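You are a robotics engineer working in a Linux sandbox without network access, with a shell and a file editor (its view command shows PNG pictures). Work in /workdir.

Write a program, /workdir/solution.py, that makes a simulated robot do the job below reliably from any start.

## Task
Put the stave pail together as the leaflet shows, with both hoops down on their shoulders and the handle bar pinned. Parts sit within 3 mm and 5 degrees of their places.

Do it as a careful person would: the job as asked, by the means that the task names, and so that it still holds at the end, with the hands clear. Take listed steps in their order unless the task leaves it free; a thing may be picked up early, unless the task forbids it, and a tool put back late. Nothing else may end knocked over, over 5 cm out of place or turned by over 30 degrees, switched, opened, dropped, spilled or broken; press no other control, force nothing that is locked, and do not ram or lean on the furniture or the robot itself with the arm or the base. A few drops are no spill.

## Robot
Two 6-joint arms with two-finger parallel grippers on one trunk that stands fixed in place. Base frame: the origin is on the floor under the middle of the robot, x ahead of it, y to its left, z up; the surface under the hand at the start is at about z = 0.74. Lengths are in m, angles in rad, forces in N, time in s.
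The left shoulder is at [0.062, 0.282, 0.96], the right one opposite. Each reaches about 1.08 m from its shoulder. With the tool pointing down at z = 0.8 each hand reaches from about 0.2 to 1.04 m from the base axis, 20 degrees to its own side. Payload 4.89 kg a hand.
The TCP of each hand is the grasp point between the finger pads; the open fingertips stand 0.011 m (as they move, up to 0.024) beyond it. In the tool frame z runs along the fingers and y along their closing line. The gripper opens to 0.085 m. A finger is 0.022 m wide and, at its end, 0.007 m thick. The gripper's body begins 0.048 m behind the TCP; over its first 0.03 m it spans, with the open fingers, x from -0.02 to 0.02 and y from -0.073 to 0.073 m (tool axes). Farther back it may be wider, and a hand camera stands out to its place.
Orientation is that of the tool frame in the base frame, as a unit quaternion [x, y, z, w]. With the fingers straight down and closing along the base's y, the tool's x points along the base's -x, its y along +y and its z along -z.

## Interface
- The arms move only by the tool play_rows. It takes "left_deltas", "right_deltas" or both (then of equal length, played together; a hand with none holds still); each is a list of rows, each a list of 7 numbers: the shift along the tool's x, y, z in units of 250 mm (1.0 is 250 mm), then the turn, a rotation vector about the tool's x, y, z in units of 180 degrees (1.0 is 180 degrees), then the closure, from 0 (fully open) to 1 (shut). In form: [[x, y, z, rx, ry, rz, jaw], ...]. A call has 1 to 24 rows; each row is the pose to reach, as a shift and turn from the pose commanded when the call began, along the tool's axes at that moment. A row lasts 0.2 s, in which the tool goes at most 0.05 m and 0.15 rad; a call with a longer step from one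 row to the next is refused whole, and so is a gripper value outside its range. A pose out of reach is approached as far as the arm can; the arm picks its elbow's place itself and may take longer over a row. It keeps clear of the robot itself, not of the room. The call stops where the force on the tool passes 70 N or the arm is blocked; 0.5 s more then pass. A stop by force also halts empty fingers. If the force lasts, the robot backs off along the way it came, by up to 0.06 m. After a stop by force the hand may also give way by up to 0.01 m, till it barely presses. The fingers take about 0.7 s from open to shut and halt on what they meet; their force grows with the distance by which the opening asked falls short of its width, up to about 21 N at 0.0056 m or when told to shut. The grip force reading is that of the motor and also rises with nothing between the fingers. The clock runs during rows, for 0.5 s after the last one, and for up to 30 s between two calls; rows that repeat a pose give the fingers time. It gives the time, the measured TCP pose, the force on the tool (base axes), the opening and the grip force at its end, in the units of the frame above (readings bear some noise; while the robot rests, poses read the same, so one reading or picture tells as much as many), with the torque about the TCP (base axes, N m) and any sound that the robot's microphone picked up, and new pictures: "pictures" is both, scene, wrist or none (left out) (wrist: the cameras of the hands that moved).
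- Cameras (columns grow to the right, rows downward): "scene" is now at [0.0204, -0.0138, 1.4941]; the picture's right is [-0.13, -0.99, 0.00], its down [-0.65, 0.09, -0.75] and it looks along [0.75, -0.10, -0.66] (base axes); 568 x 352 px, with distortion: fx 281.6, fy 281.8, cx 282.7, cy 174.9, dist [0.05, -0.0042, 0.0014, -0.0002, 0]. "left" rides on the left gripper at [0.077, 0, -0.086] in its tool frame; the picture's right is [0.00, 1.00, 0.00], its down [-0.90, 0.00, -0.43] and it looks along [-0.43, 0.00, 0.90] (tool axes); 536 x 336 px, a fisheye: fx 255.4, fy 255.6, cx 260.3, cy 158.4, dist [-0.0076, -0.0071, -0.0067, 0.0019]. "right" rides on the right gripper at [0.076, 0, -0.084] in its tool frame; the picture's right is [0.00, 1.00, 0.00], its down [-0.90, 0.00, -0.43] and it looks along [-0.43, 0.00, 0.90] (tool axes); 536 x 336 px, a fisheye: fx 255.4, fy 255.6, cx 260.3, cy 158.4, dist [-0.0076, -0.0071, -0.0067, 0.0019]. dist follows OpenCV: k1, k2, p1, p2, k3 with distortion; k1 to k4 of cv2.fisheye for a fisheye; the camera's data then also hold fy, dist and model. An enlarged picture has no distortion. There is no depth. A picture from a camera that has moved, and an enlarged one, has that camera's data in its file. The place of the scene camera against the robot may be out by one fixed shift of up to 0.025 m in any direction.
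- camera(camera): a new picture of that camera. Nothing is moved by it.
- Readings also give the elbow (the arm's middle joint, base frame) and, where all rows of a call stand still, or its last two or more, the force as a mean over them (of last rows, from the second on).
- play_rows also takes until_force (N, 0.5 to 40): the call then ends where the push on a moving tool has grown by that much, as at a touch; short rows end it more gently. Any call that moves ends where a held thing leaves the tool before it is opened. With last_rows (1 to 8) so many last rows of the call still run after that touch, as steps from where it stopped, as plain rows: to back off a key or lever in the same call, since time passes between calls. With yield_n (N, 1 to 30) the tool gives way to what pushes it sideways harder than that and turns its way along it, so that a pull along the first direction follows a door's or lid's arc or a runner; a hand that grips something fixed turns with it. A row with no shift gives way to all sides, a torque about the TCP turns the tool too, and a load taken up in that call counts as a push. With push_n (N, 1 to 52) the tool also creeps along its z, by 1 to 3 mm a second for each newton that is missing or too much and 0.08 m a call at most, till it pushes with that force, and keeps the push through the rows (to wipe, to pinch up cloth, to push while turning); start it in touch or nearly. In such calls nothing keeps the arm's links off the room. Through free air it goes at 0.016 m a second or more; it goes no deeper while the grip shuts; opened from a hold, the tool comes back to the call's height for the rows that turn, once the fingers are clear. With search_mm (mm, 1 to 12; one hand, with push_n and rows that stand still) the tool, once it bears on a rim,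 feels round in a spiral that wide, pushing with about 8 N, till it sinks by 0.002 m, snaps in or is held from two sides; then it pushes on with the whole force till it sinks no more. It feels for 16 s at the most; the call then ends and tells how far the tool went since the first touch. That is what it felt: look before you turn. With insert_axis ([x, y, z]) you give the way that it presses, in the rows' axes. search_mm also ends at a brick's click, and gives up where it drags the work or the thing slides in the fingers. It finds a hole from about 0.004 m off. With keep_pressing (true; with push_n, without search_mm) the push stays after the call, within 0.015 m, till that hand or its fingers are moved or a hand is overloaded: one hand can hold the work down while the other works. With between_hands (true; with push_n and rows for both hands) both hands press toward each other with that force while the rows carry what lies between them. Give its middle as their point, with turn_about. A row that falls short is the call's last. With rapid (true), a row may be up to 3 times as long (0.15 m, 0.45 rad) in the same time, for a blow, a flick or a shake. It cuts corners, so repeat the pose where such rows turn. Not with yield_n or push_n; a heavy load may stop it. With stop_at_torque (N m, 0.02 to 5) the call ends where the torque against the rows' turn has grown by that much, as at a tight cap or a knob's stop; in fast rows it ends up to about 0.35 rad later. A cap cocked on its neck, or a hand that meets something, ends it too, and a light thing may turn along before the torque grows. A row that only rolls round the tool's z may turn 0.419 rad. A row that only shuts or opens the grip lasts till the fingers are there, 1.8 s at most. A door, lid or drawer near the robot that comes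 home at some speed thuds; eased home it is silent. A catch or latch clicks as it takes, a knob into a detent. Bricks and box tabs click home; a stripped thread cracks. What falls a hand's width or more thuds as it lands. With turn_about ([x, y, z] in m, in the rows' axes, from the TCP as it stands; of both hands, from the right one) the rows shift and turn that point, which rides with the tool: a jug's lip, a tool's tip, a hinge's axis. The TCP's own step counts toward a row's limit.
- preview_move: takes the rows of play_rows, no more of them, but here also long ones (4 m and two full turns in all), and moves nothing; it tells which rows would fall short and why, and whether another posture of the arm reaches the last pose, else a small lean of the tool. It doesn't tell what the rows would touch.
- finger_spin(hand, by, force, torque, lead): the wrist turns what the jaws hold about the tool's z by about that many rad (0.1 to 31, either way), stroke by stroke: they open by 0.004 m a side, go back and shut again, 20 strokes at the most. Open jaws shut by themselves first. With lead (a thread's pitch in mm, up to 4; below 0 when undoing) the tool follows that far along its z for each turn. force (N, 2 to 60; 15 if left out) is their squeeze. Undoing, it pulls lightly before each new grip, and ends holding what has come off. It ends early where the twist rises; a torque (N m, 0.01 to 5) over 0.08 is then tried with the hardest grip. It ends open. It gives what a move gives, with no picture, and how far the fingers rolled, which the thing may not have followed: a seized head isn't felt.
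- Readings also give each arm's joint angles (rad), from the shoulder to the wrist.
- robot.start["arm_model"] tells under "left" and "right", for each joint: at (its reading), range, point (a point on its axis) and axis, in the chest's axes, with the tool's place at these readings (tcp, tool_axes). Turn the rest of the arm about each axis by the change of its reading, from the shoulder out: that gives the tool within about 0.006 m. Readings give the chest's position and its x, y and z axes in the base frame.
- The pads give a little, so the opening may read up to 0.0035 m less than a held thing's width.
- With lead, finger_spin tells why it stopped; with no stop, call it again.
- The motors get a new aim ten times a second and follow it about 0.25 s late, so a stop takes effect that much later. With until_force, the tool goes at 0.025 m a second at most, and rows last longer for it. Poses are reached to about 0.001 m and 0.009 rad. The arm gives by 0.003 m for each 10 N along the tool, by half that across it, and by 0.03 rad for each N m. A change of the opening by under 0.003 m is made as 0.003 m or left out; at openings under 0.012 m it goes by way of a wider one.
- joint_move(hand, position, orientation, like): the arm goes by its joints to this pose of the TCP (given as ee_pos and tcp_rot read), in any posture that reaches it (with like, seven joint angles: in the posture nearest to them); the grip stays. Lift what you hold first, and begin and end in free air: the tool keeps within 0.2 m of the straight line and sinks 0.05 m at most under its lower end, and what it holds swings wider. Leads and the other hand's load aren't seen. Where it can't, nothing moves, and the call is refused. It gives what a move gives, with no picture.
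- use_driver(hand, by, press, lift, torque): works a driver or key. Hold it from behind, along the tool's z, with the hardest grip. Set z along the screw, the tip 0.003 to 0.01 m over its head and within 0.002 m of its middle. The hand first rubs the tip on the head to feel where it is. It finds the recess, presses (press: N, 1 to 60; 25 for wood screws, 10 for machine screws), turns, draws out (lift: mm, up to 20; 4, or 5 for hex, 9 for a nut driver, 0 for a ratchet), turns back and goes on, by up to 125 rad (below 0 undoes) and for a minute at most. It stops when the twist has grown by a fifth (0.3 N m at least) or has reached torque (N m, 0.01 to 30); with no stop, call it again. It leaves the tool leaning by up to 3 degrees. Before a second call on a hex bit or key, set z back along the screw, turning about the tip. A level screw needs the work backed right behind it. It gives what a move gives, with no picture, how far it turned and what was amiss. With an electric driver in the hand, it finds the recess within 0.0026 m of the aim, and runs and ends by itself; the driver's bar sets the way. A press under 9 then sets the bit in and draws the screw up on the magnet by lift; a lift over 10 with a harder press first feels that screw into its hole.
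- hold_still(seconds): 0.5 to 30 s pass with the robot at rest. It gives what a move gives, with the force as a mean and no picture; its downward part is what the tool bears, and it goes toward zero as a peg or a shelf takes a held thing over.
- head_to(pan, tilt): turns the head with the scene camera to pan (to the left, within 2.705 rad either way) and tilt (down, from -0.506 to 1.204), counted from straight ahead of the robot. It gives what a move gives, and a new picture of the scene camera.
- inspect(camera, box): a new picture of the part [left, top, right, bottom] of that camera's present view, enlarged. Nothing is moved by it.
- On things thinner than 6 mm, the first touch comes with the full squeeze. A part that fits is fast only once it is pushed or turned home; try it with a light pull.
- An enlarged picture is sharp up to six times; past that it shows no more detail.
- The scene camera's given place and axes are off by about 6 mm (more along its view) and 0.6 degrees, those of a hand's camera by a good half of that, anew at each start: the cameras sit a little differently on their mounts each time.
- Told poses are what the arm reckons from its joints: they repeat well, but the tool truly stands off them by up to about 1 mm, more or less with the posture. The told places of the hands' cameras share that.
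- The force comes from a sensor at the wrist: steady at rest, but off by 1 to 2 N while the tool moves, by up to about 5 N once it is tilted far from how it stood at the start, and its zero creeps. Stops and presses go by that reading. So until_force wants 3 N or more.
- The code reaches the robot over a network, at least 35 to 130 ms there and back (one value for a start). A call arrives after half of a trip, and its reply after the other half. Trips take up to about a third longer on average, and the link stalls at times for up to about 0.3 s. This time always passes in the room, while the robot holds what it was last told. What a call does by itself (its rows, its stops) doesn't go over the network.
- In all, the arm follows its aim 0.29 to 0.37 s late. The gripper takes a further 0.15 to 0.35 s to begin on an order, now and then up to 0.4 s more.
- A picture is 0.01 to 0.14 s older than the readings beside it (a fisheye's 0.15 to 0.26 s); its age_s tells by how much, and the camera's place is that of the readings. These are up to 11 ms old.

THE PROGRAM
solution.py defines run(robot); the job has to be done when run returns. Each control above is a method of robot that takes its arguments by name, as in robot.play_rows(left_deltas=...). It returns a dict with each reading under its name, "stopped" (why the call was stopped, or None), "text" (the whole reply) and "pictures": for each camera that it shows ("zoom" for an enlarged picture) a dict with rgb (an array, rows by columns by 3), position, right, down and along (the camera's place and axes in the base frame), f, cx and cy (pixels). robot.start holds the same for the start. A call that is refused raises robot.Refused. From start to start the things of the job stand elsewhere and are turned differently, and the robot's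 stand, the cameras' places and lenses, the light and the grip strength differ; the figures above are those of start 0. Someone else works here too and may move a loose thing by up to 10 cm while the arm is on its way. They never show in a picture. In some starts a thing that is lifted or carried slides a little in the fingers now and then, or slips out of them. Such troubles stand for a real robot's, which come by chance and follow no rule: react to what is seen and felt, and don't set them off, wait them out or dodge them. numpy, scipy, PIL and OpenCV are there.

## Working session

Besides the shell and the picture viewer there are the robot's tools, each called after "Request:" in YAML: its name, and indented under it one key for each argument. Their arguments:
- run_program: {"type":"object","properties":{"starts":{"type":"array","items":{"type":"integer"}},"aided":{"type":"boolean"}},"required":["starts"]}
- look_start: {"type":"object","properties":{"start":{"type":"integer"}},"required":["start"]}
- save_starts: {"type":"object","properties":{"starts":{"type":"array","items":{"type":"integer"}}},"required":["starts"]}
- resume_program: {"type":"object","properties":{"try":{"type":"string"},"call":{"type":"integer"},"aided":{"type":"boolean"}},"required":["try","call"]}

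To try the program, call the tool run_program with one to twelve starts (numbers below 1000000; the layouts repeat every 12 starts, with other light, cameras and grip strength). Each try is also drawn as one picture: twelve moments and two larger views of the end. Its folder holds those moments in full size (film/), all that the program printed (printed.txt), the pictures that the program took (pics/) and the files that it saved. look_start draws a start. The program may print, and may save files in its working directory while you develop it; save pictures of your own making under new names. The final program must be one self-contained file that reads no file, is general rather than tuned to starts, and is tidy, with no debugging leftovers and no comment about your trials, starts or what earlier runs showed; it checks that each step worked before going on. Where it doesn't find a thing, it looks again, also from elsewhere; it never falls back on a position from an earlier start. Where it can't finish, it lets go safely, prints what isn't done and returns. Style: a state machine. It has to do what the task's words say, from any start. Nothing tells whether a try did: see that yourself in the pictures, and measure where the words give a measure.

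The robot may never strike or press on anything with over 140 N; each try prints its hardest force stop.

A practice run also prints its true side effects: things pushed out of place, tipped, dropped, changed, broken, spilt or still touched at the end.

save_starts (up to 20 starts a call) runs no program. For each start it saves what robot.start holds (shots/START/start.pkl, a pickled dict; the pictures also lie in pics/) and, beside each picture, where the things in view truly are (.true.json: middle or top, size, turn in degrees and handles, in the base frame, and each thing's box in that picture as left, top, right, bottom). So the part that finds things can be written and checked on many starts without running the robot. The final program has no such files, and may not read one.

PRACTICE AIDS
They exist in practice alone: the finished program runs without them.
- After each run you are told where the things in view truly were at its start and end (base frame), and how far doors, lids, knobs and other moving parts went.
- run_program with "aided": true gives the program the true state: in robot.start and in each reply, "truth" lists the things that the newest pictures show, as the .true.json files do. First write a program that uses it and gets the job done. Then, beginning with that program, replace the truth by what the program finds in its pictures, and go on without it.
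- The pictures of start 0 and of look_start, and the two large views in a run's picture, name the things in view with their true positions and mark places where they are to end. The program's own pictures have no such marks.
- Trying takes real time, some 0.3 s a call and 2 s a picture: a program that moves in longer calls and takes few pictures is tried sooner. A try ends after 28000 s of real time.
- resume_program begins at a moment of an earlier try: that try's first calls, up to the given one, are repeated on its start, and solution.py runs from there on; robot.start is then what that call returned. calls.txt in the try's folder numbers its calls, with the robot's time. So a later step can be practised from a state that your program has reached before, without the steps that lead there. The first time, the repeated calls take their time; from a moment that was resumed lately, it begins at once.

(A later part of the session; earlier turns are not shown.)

```bash
cd /workdir; sed -n 420,800p src/h_job.py
```

```text
            seats = [Seat(kind, seat.way, sight=sight) for seat in seats]
        return seats

    def clearing(self, planner, *what):
        """The state that begins what the planner proposes for making room, or None."""
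        plan = self.clearings < CLEARINGS and planner(self.world, self.rig.arms, *what)
        if not plan:
            return None
        self.plan, self.clearings = plan, self.clearings + 1
        return getattr(self, plan.action)

    def set_aside(self, things):
        """The state that begins to get one of the things into the open, or None."""
        self.after_parking = self.clear_site
        return self.clearing(plan_clearing, things, self.loose(*GRASPS))

    def mending(self):
        """The state that puts right a fitted part which is off its place, or None."""
        pail = self.pail
        self.slot = max(pail.staves, key=pail.stray, default=None)
        if pail.staves and pail.stray(self.slot) > (ASTRAY if pail.between_steps else ASKEW):
            return self.spread if self.slot in LONG_SLOTS and pail.hoops else self.straighten
        self.slot = max(pail.hoops, key=pail.stray, default=None)
        if pail.hoops and pail.stray(self.slot) > ASKEW:
            return self.press_hoop
        self.slot = LONG_SLOTS[0]
        if "bar" in pail.parts and pail.stray("bar") > SLID:
            return self.slide_bar if pail.shortfall(pail.parts["bar"]) > BAR_PLAY else self.spread
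        return None

    # ---- states

    def survey(self):
        rig, world = self.rig, self.world
        if self.setbacks > SETBACKS:
            return self.finish
        if world.things:
            self.go_home()
        else:
            rig.aim_head(0.8 * EX + world.table_z * EZ)
            world.table = find_table(list(rig.lenses.values()), world.table_z)
        views = []
        for aside in (0.0, -0.05):
            views += self.tour(aside)
            if not world.things:
                world.table = find_table(views, world.table_z)
            survey = Survey(world, views, self.pail.members if self.pail else ())
            survey.update()
            if not survey.missing(*GRASPS):
                break
        if survey.missing("bottom"):
            raise Trouble("the pail's bottom is not found")
        bottom = world.of_kind("bottom")[0]
        if not self.pail or self.pail.bottom is not bottom:
            self.pail = Pail(bottom)
        self.pail.take_stock(world)
        offsets = 0.018 * np.array([0 * EX, EX, -EX, EY, -EY])
        place_camera(world, [rig.aim_head(bottom.middle)], (30, 20, 12, 8, 5, 4), offsets)
        tiles = [bottom.middle + cuboid((-0.15, 0.15), (y - 0.12, y + 0.12), (0, 0.15)) for y in (-0.25, 0, 0.25)]
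        place_camera(world, [view for tile in tiles for view in rig.zoom("scene", tile)], (5, 3, 2, 1.5))
        return self.clear_site

    def clear_site(self):
        """Parts go aside that lie where the pail is to stand, or that it would hem in."""
        world, arms, pail = self.world, self.rig.arms, self.pail
        shift = np.zeros(3) if pail.parts else plan_site(world, arms, pail.bottom)
        parts = self.loose(*GRASPS)
        for part in parts:
            skin = part.skin - pail.bottom.T[:3, 3]
            distance = np.min([np.linalg.norm((skin - t * shift)[:, :2], axis=1) for t in np.linspace(0, 1, 5)], 0)
            in_the_way = (distance < RIM + 0.008).any() if shift.any() else (distance[skin[:, 2] > RIM_TOP] < RIM).any()
            if not in_the_way and distance.min() < RIM + 0.08:
                now = plan_lift(world.changed(parts), arms, [part])
                later = plan_lift(pail.imagined(world, shift, part.kind), arms, [part])
                in_the_way = not later or (now and later.cost > now.cost + 3)
            state = in_the_way and self.set_aside([part])
            if state:
                return state
        state = shift.any() and self.clearing(plan_draw, pail.bottom, shift)
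        return state or (self.inspect if pail.between_steps else self.choose)

    def draw(self):
        arm = self.plan.arm
        self.make_room(arm)
        self.take_hold(self.plan)
        self.rig.feel(arm, shifted(arm.T, self.plan.shift), force=12)
        self.release(arm)
        return self.survey

    def choose(self):
        kind, _ = self.pail.next_step()
        if not kind:
            return self.finish
        if not self.loose(kind):
            raise Trouble(f"no {NAMES[kind]} is found")
        seats = self.seats()
        if not seats:
            raise Trouble(f"there is no way to fit the {NAMES[kind]}")
        self.plan, self.after_parking = plan_fetch(self.world, self.rig.arms, self.loose(kind), seats), None
        if self.plan:
            return self.pick
        state = self.set_aside(self.loose(kind))
        if not state:
            raise Trouble(f"no {NAMES[kind]} can be reached")
        return state

    def pick(self):
        arm, thing, grasp = self.plan.arm, self.plan.thing, self.plan.grasp
        state = thing.misses and thing.kind in STAVE_LENGTH and self.clearing(plan_drag, thing)
        if state:
            return state
        self.arm, self.retries, self.catches = arm, 0, 0
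        self.make_room(arm)
        arm.opening = self.plan.opening
        T = thing.T @ grasp.T
        self.travel(arm, self.stand_off(arm, T, -T[:3, 2], (0.05, 0.08, 0.11, 0.14)))
        self.measure_loose(arm, thing)
        if np.dot(gap(thing.T @ grasp.T, T), (1, 0.02)) > 6 * MM:
            return self.clear_site
        thing.misses.append(thing.T @ grasp.T)
        self.grasp(arm, thing, grasp)
        self.rig.withdraw(arm, self.stand_off(arm, arm.T, EZ, (0.03, 0.06, 0.1, 0.14)))
        self.measure_load(arm)
        thing.misses.clear()
        return self.park if self.after_parking else self.carry if grasp.final else self.hand_over

    def park(self):
        arm, thing = self.arm, self.arm.load
        self.make_room(arm)
        parking = plan_parking(self.world, arm, self.pail.bottom.middle)
        if not parking:
            raise Trouble(f"there is no room to set the {NAMES[thing.kind]} down")
        self.travel(arm, shifted(parking.T, 0.05 * EZ))
        self.rig.slide(arm, shifted(parking.T, 0.025 * EZ))
        self.rig.feel(arm, shifted(parking.T, -2 * MM * EZ))
        self.release(arm, 0.02)
        thing.T = shifted(thing.T, (self.world.table_z - thing.skin[:, 2].min()) * EZ)
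        if self.after_parking != self.survey:
            self.measure_loose(arm, thing)
        return self.after_parking

    def drag(self):
        arm, thing = self.plan.arm, self.plan.thing
        self.make_room(arm)
        self.rig.set_jaws(arm, 0.0)
        self.travel(arm, self.stand_off(arm, self.plan.T, EZ, (0.06, 0.1, 0.14)))
        planned = thing.middle
        self.measure_loose(arm, thing)
        T = shifted(self.plan.T, thing.middle - planned)
        self.rig.slide(arm, shifted(T, 0.03 * EZ), shifted(T, 0.015 * EZ))
        if not self.rig.feel(arm, shifted(T, (self.plan.lowest - T[2, 3]) * EZ), force=3, step=0.002):
            raise Trouble(f"the fingers do not come down on the {NAMES[thing.kind]}")
        self.rig.run(arm, straight([arm.T, shifted(arm.T, self.plan.shift)], 0.004), push_n=4)
        self.world.things.remove(thing)
        self.world.drags.append((thing.middle, self.plan.shift))
        self.rig.withdraw(arm, self.stand_off(arm, arm.T, EZ, (0.06, 0.1, 0.14)))
        return self.survey

    def hand_over(self):
        giver, taker, thing = self.arm, self.rig.other(self.arm), self.arm.load
        front = [self.world.table[0, 0], self.pail.bottom.T[1, 3], self.world.table_z]
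        places = front + np.array([[x, y, z] for x, z in ((0.15, 0.28), (0.26, 0.25)) for y in (-0.17, 0.17)])
        relay = plan_relay(self.world, giver, taker, self.seats(), places)
        if not relay:
            raise Trouble(f"there is no way to hand the {NAMES[thing.kind]} over")
        self.travel(giver, giver.holding(relay.held))
        taker.opening = relay.grasp.width + 20 * MM
        self.travel(taker, backed(thing.T @ relay.grasp.T, 0.06))
        self.measure_load(giver)
        self.grasp(taker, thing, relay.grasp)
        taker.trail, giver.load, self.arm = [], None, taker
        self.rig.set_jaws(giver, giver.width + 12 * MM)
        self.rig.withdraw(giver, backed(giver.T, 0.06))
        self.make_room(taker)
        self.measure_load(taker)
        return self.carry

    def carry(self):
        arm = self.arm
        space = Space(self.world, [arm.load])
        plan = functools.partial(plan_seat, space, arm, arm.load.shape, inv(arm.grip), arm.width, self.seats())
        seating = plan() or plan(slack=2 * MM)
        if not seating:
            raise Trouble(f"the {NAMES[arm.load.kind]} can't be fitted as it is held")
        self.slot, self.helper = seating.seat.name, seating.seat.helper
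        self.way = inv(self.pail.place(self.slot)) @ seating.seat.way
        self.travel(arm, self.goal(0))
        self.measure_load(arm, with_pail=True)
        if np.dot(gap(arm.T, self.goal(0)), (1, 0.15)) > 8 * MM:
            return self.retry(f"the {NAMES[arm.load.kind]} has shifted in the hand")
        self.rig.slide(arm, self.goal(0), step=0.01)
        fittings = {"wide": self.lay_hoop, "narrow": self.lay_hoop, "bar": self.thread_bar, "pin": self.set_pin}
        return fittings.get(self.slot, self.set_stave)

    def goal(self, k):
        return self.arm.holding(self.pail.place(self.slot) @ self.way[k])

    def set_stave(self):
        """If the stave's foot catches, the next tries feel for the groove a little farther in and out."""
        aside = PROBES[self.catches] * self.pail.place(self.slot)[:3, 1]
        self.rig.feel(self.arm, shifted(self.goal(1), aside), shifted(self.goal(2), aside - 2 * MM * EZ), force=6)
        if self.is_down():
            return self.let_go()
        self.catches += 1
        return self.retry("the stave is not down in the groove")

    def let_go(self, play=RELEASE):
        part = self.arm.load
        self.pail.parts[self.slot] = part
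        self.release(self.arm, play)
        part.T = self.pail.place(self.slot) if self.slot not in ("bar", "pin") else part.T
        return self.inspect

    def inspect(self):
        """Check all that is fitted so far; the finished pail also with the arms out of the way."""
        pail = self.pail
        close = pail.points[::4] if "wide" in pail.parts else pail.landmarks("short")
        views = self.look(self.arm, close, pail.points)
        if "pin" in pail.parts:
            self.go_home()
            views += self.rig.zoom("scene", pail.points) + self.rig.zoom("scene", pail.parts["pin"].skin[::20])
        self.measure_pail(views)
        if len(pail.parts) > self.progress:
            self.progress, self.setbacks = len(pail.parts), 0
        for part in pail.parts.values():
            if part.score < FAINT and part.visible > 90:
                raise Trouble(f"a {NAMES[part.kind]} is not in its place")
        state = self.mendings < MENDINGS and self.mending()
        self.mendings += bool(state)
        return state or self.choose

    def straighten(self):
        stave = self.pail.parts[self.slot]
        holds = plan_holds(self.world, self.rig.arms, stave, crown_grasps(stave.kind))
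        if not holds:
            return self.choose
        self.arm = holds[0].arm
        self.make_room(self.arm)
        self.take_hold(holds[0])
        self.set_upright(self.arm)
        return self.let_go()

    def spread(self):
        """Under the hoops one long stave follows the other, so both are set upright together."""
        if not self.take_both(*[(self.pail.parts[slot], brace_grasps()) for slot in LONG_SLOTS]):
            return self.straighten
        for arm in self.rig.arms:
            self.set_upright(arm)
        for arm in self.rig.arms:
            self.release(arm)
        return self.inspect

    def lay_hoop(self):
        arm = self.arm
        if self.rig.feel(arm, self.goal(1), force=5):
            return self.retry("the hoop meets the long staves")
        self.measure_load(arm, with_pail=True)
        if self.rig.feel(arm, self.goal(1), self.goal(2), force=5) and arm.T[2, 3] > self.goal(2)[2, 3] + 2 * MM:
            return self.retry("the hoop meets the short staves")
        return self.let_go(37 * MM)

    def press_hoop(self):
        """Press the high side of a hoop down with one fingertip; the other finger passes inside the pail."""
        pail, width = self.pail, 44 * MM
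        radius, height = HOOPS[self.slot]
        normal = pail.parts[self.slot].T[:3, 2] * np.sign(pail.parts[self.slot].T[2, 2])
        tip = [0, radius - HOOP_WALL - APOTHEM - 0.8 * MM - width / 2, HOOP_Z[self.slot] + height - FLOOR]
        above = (STAVE_LENGTH["short"] + 0.03 - tip[2]) * EZ
        space = Space(self.world, [t for t in pail.members if t.kind != "long"])
        options, presses = [], both_ways(tip, -EZ, EY, width, 0)
        for arm, slot, press in itertools.product(self.rig.arms, FAR_SLOTS + NEAR_SLOTS, presses):
            T = pail.place(slot) @ press.T
            if arm.reaches([T, shifted(T, above)]) and space.hand_gap(T, width) > 5 * MM:
                options.append((strain(arm.joints(T)) + 100 * pail.place(slot)[:3, 1] @ normal, arm, slot, press))
        if not options:
            return self.choose
        _, arm, slot, press = min(options, key=lambda option: option[0])
        self.arm, arm.opening = arm, width
        self.make_room(arm)
        self.travel(arm, shifted(pail.place(slot) @ press.T, above))
        self.measure_pail(self.look(arm, pail.points[::4], pail.points))
        T = pail.place(slot) @ press.T
        self.rig.feel(arm, shifted(T, above), T, force=8)
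        self.rig.withdraw(arm, self.stand_off(arm, shifted(T, above), EZ, (0, 0.04, 0.08)))
        return self.inspect

    def thread_bar(self):
        arm = self.arm
        self.take_hold(self.helper)
        self.set_upright(self.helper.arm)
        self.rig.slide(arm, self.goal(1), step=0.01)
        self.measure_bar()
        start, end = (self.pail.bar_pose() @ self.way[k] for k in (1, 2))
        self.rig.slide(arm, arm.holding(start), step=0.005)
        if self.rig.feel(arm, arm.holding(end @ pose(-7 * MM * EX)), force=9 + 2 * self.retries):
            return self.retry("the handle bar sticks")
        return self.seat_bar

    def seat_bar(self):
        """Push the bar on till its head bears on the braced stave."""
        arm, helper, bar = self.arm, self.rig.other(self.arm), self.arm.load
        for force in (6, 12):
            self.rig.feel(arm, shifted(arm.T, 0.013 * bar.T[:3, 0]), force=force, step=1.2 * MM)
            self.measure_bar()
            if self.pail.shortfall(bar) < 0.5 * MM:
                self.let_go()
                self.set_upright(helper)
                self.release(helper)
                return self.inspect
        return self.retry("the handle bar stops short")

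    def slide_bar(self):
        """Push a bar home that has slid back. The staves would lean along with it, so the left one is braced."""
        bar, midway = self.pail.parts["bar"], [grasp for grasp in GRASPS["bar"] if not grasp.final]
        hands = self.take_both((self.pail.parts[0], brace_grasps()), (bar, midway))
        if not hands:
            return self.choose
        helper, arm = hands
        self.set_upright(helper)
        shift = (self.pail.shortfall(bar) + BAR_PLAY) * bar.T[:3, 0]
        self.rig.feel(arm, shifted(arm.T, shift), force=6, step=1.2 * MM)
        self.release(arm)
        self.release(helper)
        return self.inspect

    def set_pin(self):
        arm = self.arm
        self.rig.slide(arm, self.goal(1), step=0.01)
        self.measure_load(arm, with_pail=True)
        self.rig.slide(arm, self.goal(1), step=0.005)
        self.rig.feel(arm, shifted(self.goal(2), -1 * MM * EZ), force=5 + self.retries, step=0.003)
        self.measure_load(arm, with_pail=True)
        return self.let_go() if self.is_down() else self.retry("the pin is not down in its hole")

    def recover(self):
        """Back out the way the hands came, let go of the pail, and put down what is still held."""
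        members = self.pail.members if self.pail else []
        for arm in sorted(self.rig.arms, key=lambda arm: (arm.load is not None) + (arm.load in members)):
            if arm.load in members:
                self.release(arm)
            elif arm.trail:
                self.rig.withdraw(arm, *arm.trail[::-1])
        for arm in self.rig.arms:
            if arm.load and (self.find_load(arm, self.look(arm, arm.load.skin[::20])) or arm.width > 4 * MM):
                self.arm, self.after_parking = arm, self.survey
                return self.park
            if arm.load:
                self.world.things.remove(arm.load)
                arm.load = None
        return self.survey

    def finish(self):
        self.go_home()
        return self.report()

    def abandon(self):
        """Lower what is held till it rests, let go and rise."""
        for arm in self.rig.arms:
            with contextlib.suppress(Trouble):
                if arm.load:
                    self.rig.feel(arm, shifted(arm.T, (self.world.table_z - arm.load.skin[:, 2].min()) * EZ))
                    self.rig.set_jaws(arm, arm.width + RELEASE)
                self.rig.feel(arm, shifted(arm.T, max(0.0, self.world.table_z + TALLEST - arm.T[2, 3]) * EZ), force=10)
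        return self.report()

    def report(self):
        parts = self.pail.parts if self.pail else {}
        missing = [NAMES[kind] for kind, slots in STEPS for slot in slots if slot not in parts]
        askew = [NAMES[part.kind] for slot, part in parts.items() if self.pail.stray(slot) > ASKEW]
        if missing or askew:
            print(f"Not done. Not fitted: {', '.join(missing) or 'none'}. Askew: {', '.join(askew) or 'none'}.")
        else:
            print("The pail is together.")


def run(robot):
    Job(robot).run()
```

```bash
cd /workdir; cat src/c_shapes.py
```

```text
from b_camera import *  # dev

# ------------------------------------------------------- shapes of the parts

MM = 0.001
FACETS = 12
FACET = 2 * math.pi / FACETS
APOTHEM = 64.0 * MM                                  # pail's axis to a seated stave's inner face
STAVE_RADII = np.array([80.0, 77.3, 74.5]) * MM      # outer face: foot, middle and top section
SHOULDERS = np.array([42.0, 88.0]) * MM
STAVE_LENGTH = {"short": 120 * MM, "long": 178 * MM}
EYE_Z, EYE = 156 * MM, 15.2 * MM                     # the square hole of a long stave
RIM_FOOT, FLOOR, PLATE_EDGE, PLATE_TOP, RIM_TOP = np.array([4.0, 14.0, 24.0, 26.3, 27.9]) * MM
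PLATE_FLAT, PLATE, RIM = np.array([61.9, 63.7, 82.6]) * MM
HOOPS = {"wide": [80.1 * MM, 24 * MM], "narrow": [77.7 * MM, 15 * MM]}     # outer radius, height
HOOP_WALL = 1.3 * MM
HOOP_Z = {"wide": FLOOR + SHOULDERS[0], "narrow": FLOOR + SHOULDERS[1]}
STAVE_TOP = FLOOR + STAVE_LENGTH["short"]
BAR_SIDE, BAR_END, BAR_NECK, BAR_HOLE = np.array([14.0, 97.3, -82.2, 81.2]) * MM
PIN_SHAFT, PIN_HEAD, PIN_R, PIN_HEAD_R = np.array([27.0, 26.0, 2.9, 6.8]) * MM
RACK = np.array([92.6, 59.2, 9, 19.5, 52.75, 27.75, 3.5]) * MM
BLOCK = np.array([20.2, 22.0]) * MM
LEAFLET = np.array([420, 148.5, 261, 200]) * MM


class Shape:
    """A solid made of convex pieces: edge samples for fitting, planes for hiding, points for clearance."""

    def __init__(self, pieces, step=4 * MM, edges=True):
        self.pieces = [np.asarray(p, float) for p in pieces]
        hulls = [ConvexHull(p) for p in self.pieces]
        planes = [np.unique(np.round(h.equations, 6), axis=0) for h in hulls]
        most = max(len(p) for p in planes)
        self.planes = np.array([np.vstack([p] + [p[:1]] * (most - len(p))) for p in planes])
        corners = np.vstack(self.pieces)
        self.low, self.high = corners.min(0), corners.max(0)
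        self.middle = (self.low + self.high) / 2
        self.radius = np.linalg.norm(corners - self.middle, axis=1).max()
        self.axis = np.eye(3)[np.argmax(self.high - self.low)]
        self.edges = np.zeros((0, 13))
        skin = []
        for i, hull in enumerate(hulls):
            skin.append(hull_skin(hull, step))
            if edges:
                rows = hull_edges(hull, step)
                buried = np.delete(self.depths(rows[:, :3]), i, 1) < 0.2 * MM
                self.edges = np.vstack([self.edges, rows[~buried.any(1)]])
        skin = np.vstack(skin)
        self.skin = thinned(skin, 0.7 * step)
        self.sparse = thinned(skin, 7 * MM)

    def depths(self, pts):
        """For each point and piece, how far outside it the point lies (negative inside)."""
        flat = self.planes.reshape(-1, 4)
        return (pts @ flat[:, :3].T + flat[:, 3]).reshape(len(pts), *self.planes.shape[:2]).max(2)

    def hides(self, eye, pts, grow):
        """Whether the solid, grown by `grow`, lies between the eye and each point."""
        flat = self.planes.reshape(-1, 4)
        start = flat[:, :3] @ eye + flat[:, 3] - grow
        rate = (pts - eye) @ flat[:, :3].T
        t = -start / np.where(np.abs(rate) < 1e-9, 1e-9, rate)
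        size = (len(pts),) + self.planes.shape[:2]
        enter = np.where(rate < 0, t, 0.0).reshape(size).max(2)
        leave = np.where(rate >= 0, t, 1.0).reshape(size).min(2)
        return (enter < np.minimum(leave, 1.0)).any(1)

    def add_line(self, a, b, n1, n2, crease=0.0, step=4 * MM):
        self.edges = np.vstack([self.edges, edge_rows(np.array(a, float), np.array(b, float), n1, n2, crease, step)])

    def add_circle(self, centre, radius, up, out, crease=0.0, count=72):
        """An edge round z whose faces look along z by `up` and away from the axis by `out`."""
        a = (np.arange(count) + 0.5) * 2 * math.pi / count
        r = np.column_stack([np.cos(a), np.sin(a), 0 * a])
        rows = np.column_stack([centre + radius * r, np.cross(EZ, r), 0 * r + up * EZ, out * r, 0 * a + crease])
        self.edges = np.vstack([self.edges, rows])


def thinned(pts, step):
    return pts[np.unique(np.round(pts / step), axis=0, return_index=True)[1]]


def edge_rows(a, b, n1, n2, crease, step):
    """Samples along an edge: point, direction, both faces' normals, weight where it is no outline."""
    count = max(1, round(np.linalg.norm(b - a) / step))
    t = (np.arange(count)[:, None] + 0.5) / count
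    return np.hstack([a + t * (b - a), np.tile(np.r_[unit(b - a), n1, n2, crease], (count, 1))])


def hull_edges(hull, step):
    rows = []
    for i, (corners, others) in enumerate(zip(hull.simplices, hull.neighbors)):
        for k, j in enumerate(others):
            n1, n2 = hull.equations[i, :3], hull.equations[j, :3]
            a, b = hull.points[np.delete(corners, k)]
            if j > i and n1 @ n2 < 0.9998 and np.linalg.norm(a - b) > 0.6 * step:
                rows.append(edge_rows(a, b, n1, n2, 0.0, step))
    return np.vstack(rows + [np.zeros((0, 13))])


def hull_skin(hull, step):
    pts = [hull.points]
    for a, b, c in hull.points[hull.simplices]:
        n = int(max(np.linalg.norm(b - a), np.linalg.norm(c - a), np.linalg.norm(c - b)) / (0.7 * step)) + 1
        u, v = np.nonzero(np.add.outer(np.arange(n + 1), np.arange(n + 1)) <= n)
        pts.append(a + np.outer(u / n, b - a) + np.outer(v / n, c - a))
    return np.vstack(pts)


def cuboid(x, y, z):
    return np.array([[a, b, c] for a in x for b in y for c in z], float)


def bevelled(corners, bevel):
    inward = bevel * np.sign(corners.mean(0) - corners)
    return np.vstack([corners + inward * (1 - axis) for axis in np.eye(3)])


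def layers(*rings):
    """Corners of a convex piece from (outline in x and y, z) pairs."""
    return np.vstack([np.column_stack([ring, np.full(len(ring), z)]) for ring, z in rings])


def polygon(radius, count, turn=0.0):
    a = turn + np.arange(count) * 2 * math.pi / count
    return radius * np.column_stack([np.cos(a), np.sin(a)])


def ring_pieces(outer, inner, z0, z1, count=18):
    o, i = polygon(outer, count), polygon(inner, count)
    quads = [np.array([o[k - 1], o[k], i[k], i[k - 1]]) for k in range(count)]
    return [layers((q, z0), (q, z1)) for q in quads]


def stave_outline(radius, inset=0.0, seam=0.2 * MM):
    half = FACET / 2
    side = seam + inset
    a = np.linspace(-1, 1, 5) * (half - side / radius)
    arc = np.column_stack([np.sin(a), np.cos(a)]) * (radius - inset) - [0, APOTHEM]
    x = (APOTHEM + inset / 2) * math.tan(half) - side
    return np.vstack([arc, [[x, inset / 2], [-x, inset / 2]]])


def stave_shape(kind):
    """x across, y from the inner face outward, z from the foot up."""
    top = STAVE_LENGTH[kind]
    foot, waist, neck = (stave_outline(r) for r in STAVE_RADII)
    shape = Shape([layers((stave_outline(STAVE_RADII[0], 1.6 * MM), 0), (foot, 2 * MM), (foot, SHOULDERS[0])),
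                   layers((waist, SHOULDERS[0]), (waist, SHOULDERS[1])),
                   layers((neck, SHOULDERS[1]), (neck, top - 4.5 * MM), (stave_outline(STAVE_RADII[2], 2 * MM), top))])
    e = shape.edges
    step = (np.abs(e[:, 2, None] - SHOULDERS).min(1) < 0.1 * MM) & (e[:, 1] > 8 * MM)
    e[step, 12] = 1.0
    if kind == "long":
        h = EYE / 2
        for y, n in ((0.0, -EY), (STAVE_RADII[2] - APOTHEM - 0.3 * MM, EY)):
            for s in (-1, 1):
                shape.add_line((s * h, y, EYE_Z - h), (s * h, y, EYE_Z + h), n, n, 1.0, 3 * MM)
                shape.add_line((-h, y, EYE_Z + s * h), (h, y, EYE_Z + s * h), n, n, 1.0, 3 * MM)
    return shape


def bottom_shape():
    corner = 1 / math.cos(FACET / 2)
    plate, top = polygon(PLATE * corner, FACETS, FACET / 2), polygon(PLATE_FLAT * corner, FACETS, FACET / 2)
    disc = polygon(RIM - MM, 18)
    core = layers((plate, FLOOR), (plate, PLATE_EDGE), (top, PLATE_TOP))
    shape = Shape([core, layers((0.9 * disc, 0), (disc, RIM_FOOT), (disc, FLOOR))]
                  + ring_pieces(RIM, RIM - HOOP_WALL, RIM_FOOT, RIM_TOP), edges=False)
    rows = hull_edges(ConvexHull(core), 5 * MM)
    rows = rows[np.abs(rows[:, 5]) < 0.1]
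    rows[:, 12] = 0.5
    shape.edges = rows
    shape.add_circle(RIM_TOP * EZ, RIM, 1, 1, count=96)
    shape.add_circle(RIM_FOOT * EZ, RIM, -1, 1, count=96)
    return shape


def hoop_shape(kind):
    radius, height = HOOPS[kind]
    shape = Shape(ring_pieces(radius, radius - HOOP_WALL, 0, height), edges=False)
    for z, up in ((height, 1), (0, -1)):
        shape.add_circle(z * EZ, radius, up, 1)
        shape.add_circle(z * EZ, radius - HOOP_WALL, up, -1)
    return shape


def bar_shape():
    """x from the head to the tip, z along the pin's hole."""
    h = BAR_SIDE / 2
    shaft = np.vstack([cuboid((BAR_NECK, BAR_END - 4.5 * MM), (-h, h), (-h, h)),
                       cuboid((BAR_END,), (-4.2 * MM, 4.2 * MM), (-4.2 * MM, 4.2 * MM))])
    shape = Shape([bevelled(cuboid((-BAR_END, BAR_NECK), (-15 * MM, 15 * MM), (-h, h)), 1.5 * MM), shaft])
    for up in (-1, 1):
        shape.add_circle(np.array([BAR_HOLE, 0, up * h]), 3.6 * MM, up, 0, 1.0, 24)
    tip = shape.edges[shape.edges[:, 0] > BAR_END - 4.5 * MM]
    shape.edges = np.vstack([shape.edges, tip, tip])
    return shape


def pin_shape():
    """z from the tip to the head."""
    disc = lambda r: polygon(r, 16)
    top = PIN_SHAFT + PIN_HEAD
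    return Shape([layers((disc(1.9 * MM), 0), (disc(PIN_R), 4 * MM), (disc(PIN_R), PIN_SHAFT)),
                  layers((disc(PIN_HEAD_R), PIN_SHAFT), (disc(PIN_HEAD_R), top - 2.5 * MM), (disc(4.7 * MM), top))],
                 step=2 * MM)


def rack_shape():
    length, width, floor, top, outer, inner, rail = RACK
    x = (-length, length)
    rails = [cuboid(x, (y - rail, y + rail), (floor, top)) for y in (-outer, -inner, inner, outer)]
    return Shape([cuboid(x, (-width, width), (0, floor))] + rails, step=5 * MM)


def leaflet_shape():
    """x from the front edge to the back; only the printed sheet has edges."""
    width, depth, height, foot = LEAFLET
    corners = [np.array([x, y, z]) for x, z in ((0, 0.003), (depth, height)) for y in (-width / 2, width / 2)]
    behind = [c + [0.004, 0, -0.003] for c in corners] + list(cuboid((foot,), (-width / 2, width / 2), (0,)))
    shape = Shape([corners + behind], step=7 * MM, edges=False)
    face = unit([-height, 0, depth])
    for i, j in ((0, 1), (1, 3), (3, 2), (2, 0)):
        back = 0.1 * np.cross(face, unit(corners[j] - corners[i])) - face
        shape.add_line(corners[i], corners[j], face, back, 1.0, 8 * MM)
    return shape


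def part_shapes():
    shapes = {kind: stave_shape(kind) for kind in STAVE_LENGTH}
    shapes.update({kind: hoop_shape(kind) for kind in HOOPS})
    block = Shape([cuboid((-BLOCK[0], BLOCK[0]), (-BLOCK[0], BLOCK[0]), (0, BLOCK[1]))])
    shapes.update(bottom=bottom_shape(), bar=bar_shape(), pin=pin_shape(), rack=rack_shape(), block=block,
                  leaflet=leaflet_shape())
    return shapes


SHAPES = part_shapes()
SLENDER = ("short", "long", "bar", "pin")


class Thing:
    def __init__(self, kind, T, shape=None):
        self.kind, self.T, self.shape = kind, T, shape or SHAPES[kind]
        self.score = self.visible = 0.0
        self.misses = []

    @property
    def middle(self):
        return apply(self.T, self.shape.middle)

    @property
    def skin(self):
        return apply(self.T, self.shape.skin)

    def at(self, T):
        return Thing(self.kind, T, self.shape)


def centred(kind, middle, R):
    return Thing(kind, pose(middle - R @ SHAPES[kind].middle, R))


# -------------------------------------------------------- shape of the robot

OPEN = 85 * MM


def fingertip(width):
    """How far the fingertips stand beyond the TCP at this opening."""
    return math.sqrt((57.5 * MM) ** 2 - (min(width, OPEN) / 2 - 5.5 * MM) ** 2) - 33 * MM


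def gripper_boxes(width):
    """Rows of (x0, x1, y0, y1, z0, z1) in the tool frame, for y >= 0; the pad comes first."""
    h, tip = width / 2 / MM, fingertip(width) / MM
    return MM * np.array([
        (-11, 11, h, h + 7, tip - 38, tip),
        (-7.5, 7.5, h + 6, h + 13.5, tip - 40, tip - 5),
        (-13.5, 13.5, h + 1, h + 18, tip - 50, tip - 38),
        (-14, 14, h + 1, h + 31, tip - 60, tip - 44),
        (-19.5, 19.5, h / 2, h + 14, -90, tip - 56),
        (-14, 14, h, min(h + 41, 75), tip - 76, tip - 58),
        (-14, 14, 0, 62 + 0.3 * h, -100, tip - 74),
        (-19.5, 19.5, 0, 42, -100, -48),
        (-40, 40, 0, 42, -205, -88),
        (-57, -35, 0, 17, -127, -78),
        (35, 103, 0, 17, -130, -78)])


def gripper_corners(width, grow=0.0):
    """The corners of the gripper's boxes, both halves."""
    boxes = gripper_boxes(width) + grow * np.array([-1, 1] * 3)
    half = np.stack([boxes[:, [x, y, z]] for x in (0, 1) for y in (2, 3) for z in (4, 5)], 1)
    return np.vstack([half, half * [1, -1, 1]])


@functools.lru_cache(maxsize=None)
def gripper_skin(millimetres):
    hulls = [ConvexHull(corners) for corners in gripper_corners(millimetres * MM)]
    return thinned(np.vstack([hull_skin(hull, 7 * MM) for hull in hulls]), 4 * MM)


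def gripper_gaps(local, width):
    """Distances from points in the tool frame to the gripper, negative inside it."""
    boxes = gripper_boxes(width)
    p = np.stack([local[..., 0], np.abs(local[..., 1]), local[..., 2]], -1)[..., None, :]
    d = np.maximum(boxes[:, 0::2] - p, p - boxes[:, 1::2])
    return (np.sqrt((np.maximum(d, 0) ** 2).sum(-1)) + np.minimum(d.max(-1), 0)).min(-1)


TRUNK, TRUNK_RADIUS = np.outer(np.arange(0.6, 1.6, 0.12), EZ), 0.15
BALL_RADII = np.array([0.065] * 6 + [0.068] * 2 + [0.048] * 7 + [0.058] * 5)


def arm_balls(links):
    """Centres of the balls that cover an arm, for rows of link points."""
    shoulder, elbow, first, second, third = np.moveaxis(links, -2, 0)
    inward = second - first
    row = lambda a, b, ts: [a + t * (b - a) for t in ts]
    return np.stack(row(shoulder + inward, elbow + inward, np.linspace(0, 1, 6)) + [elbow + inward / 2]
                    + row(elbow, first, np.arange(8) / 8) + row(first, second, (0, 0.5))
                    + row(second, third, (0, 0.5, 1)), -2)
```

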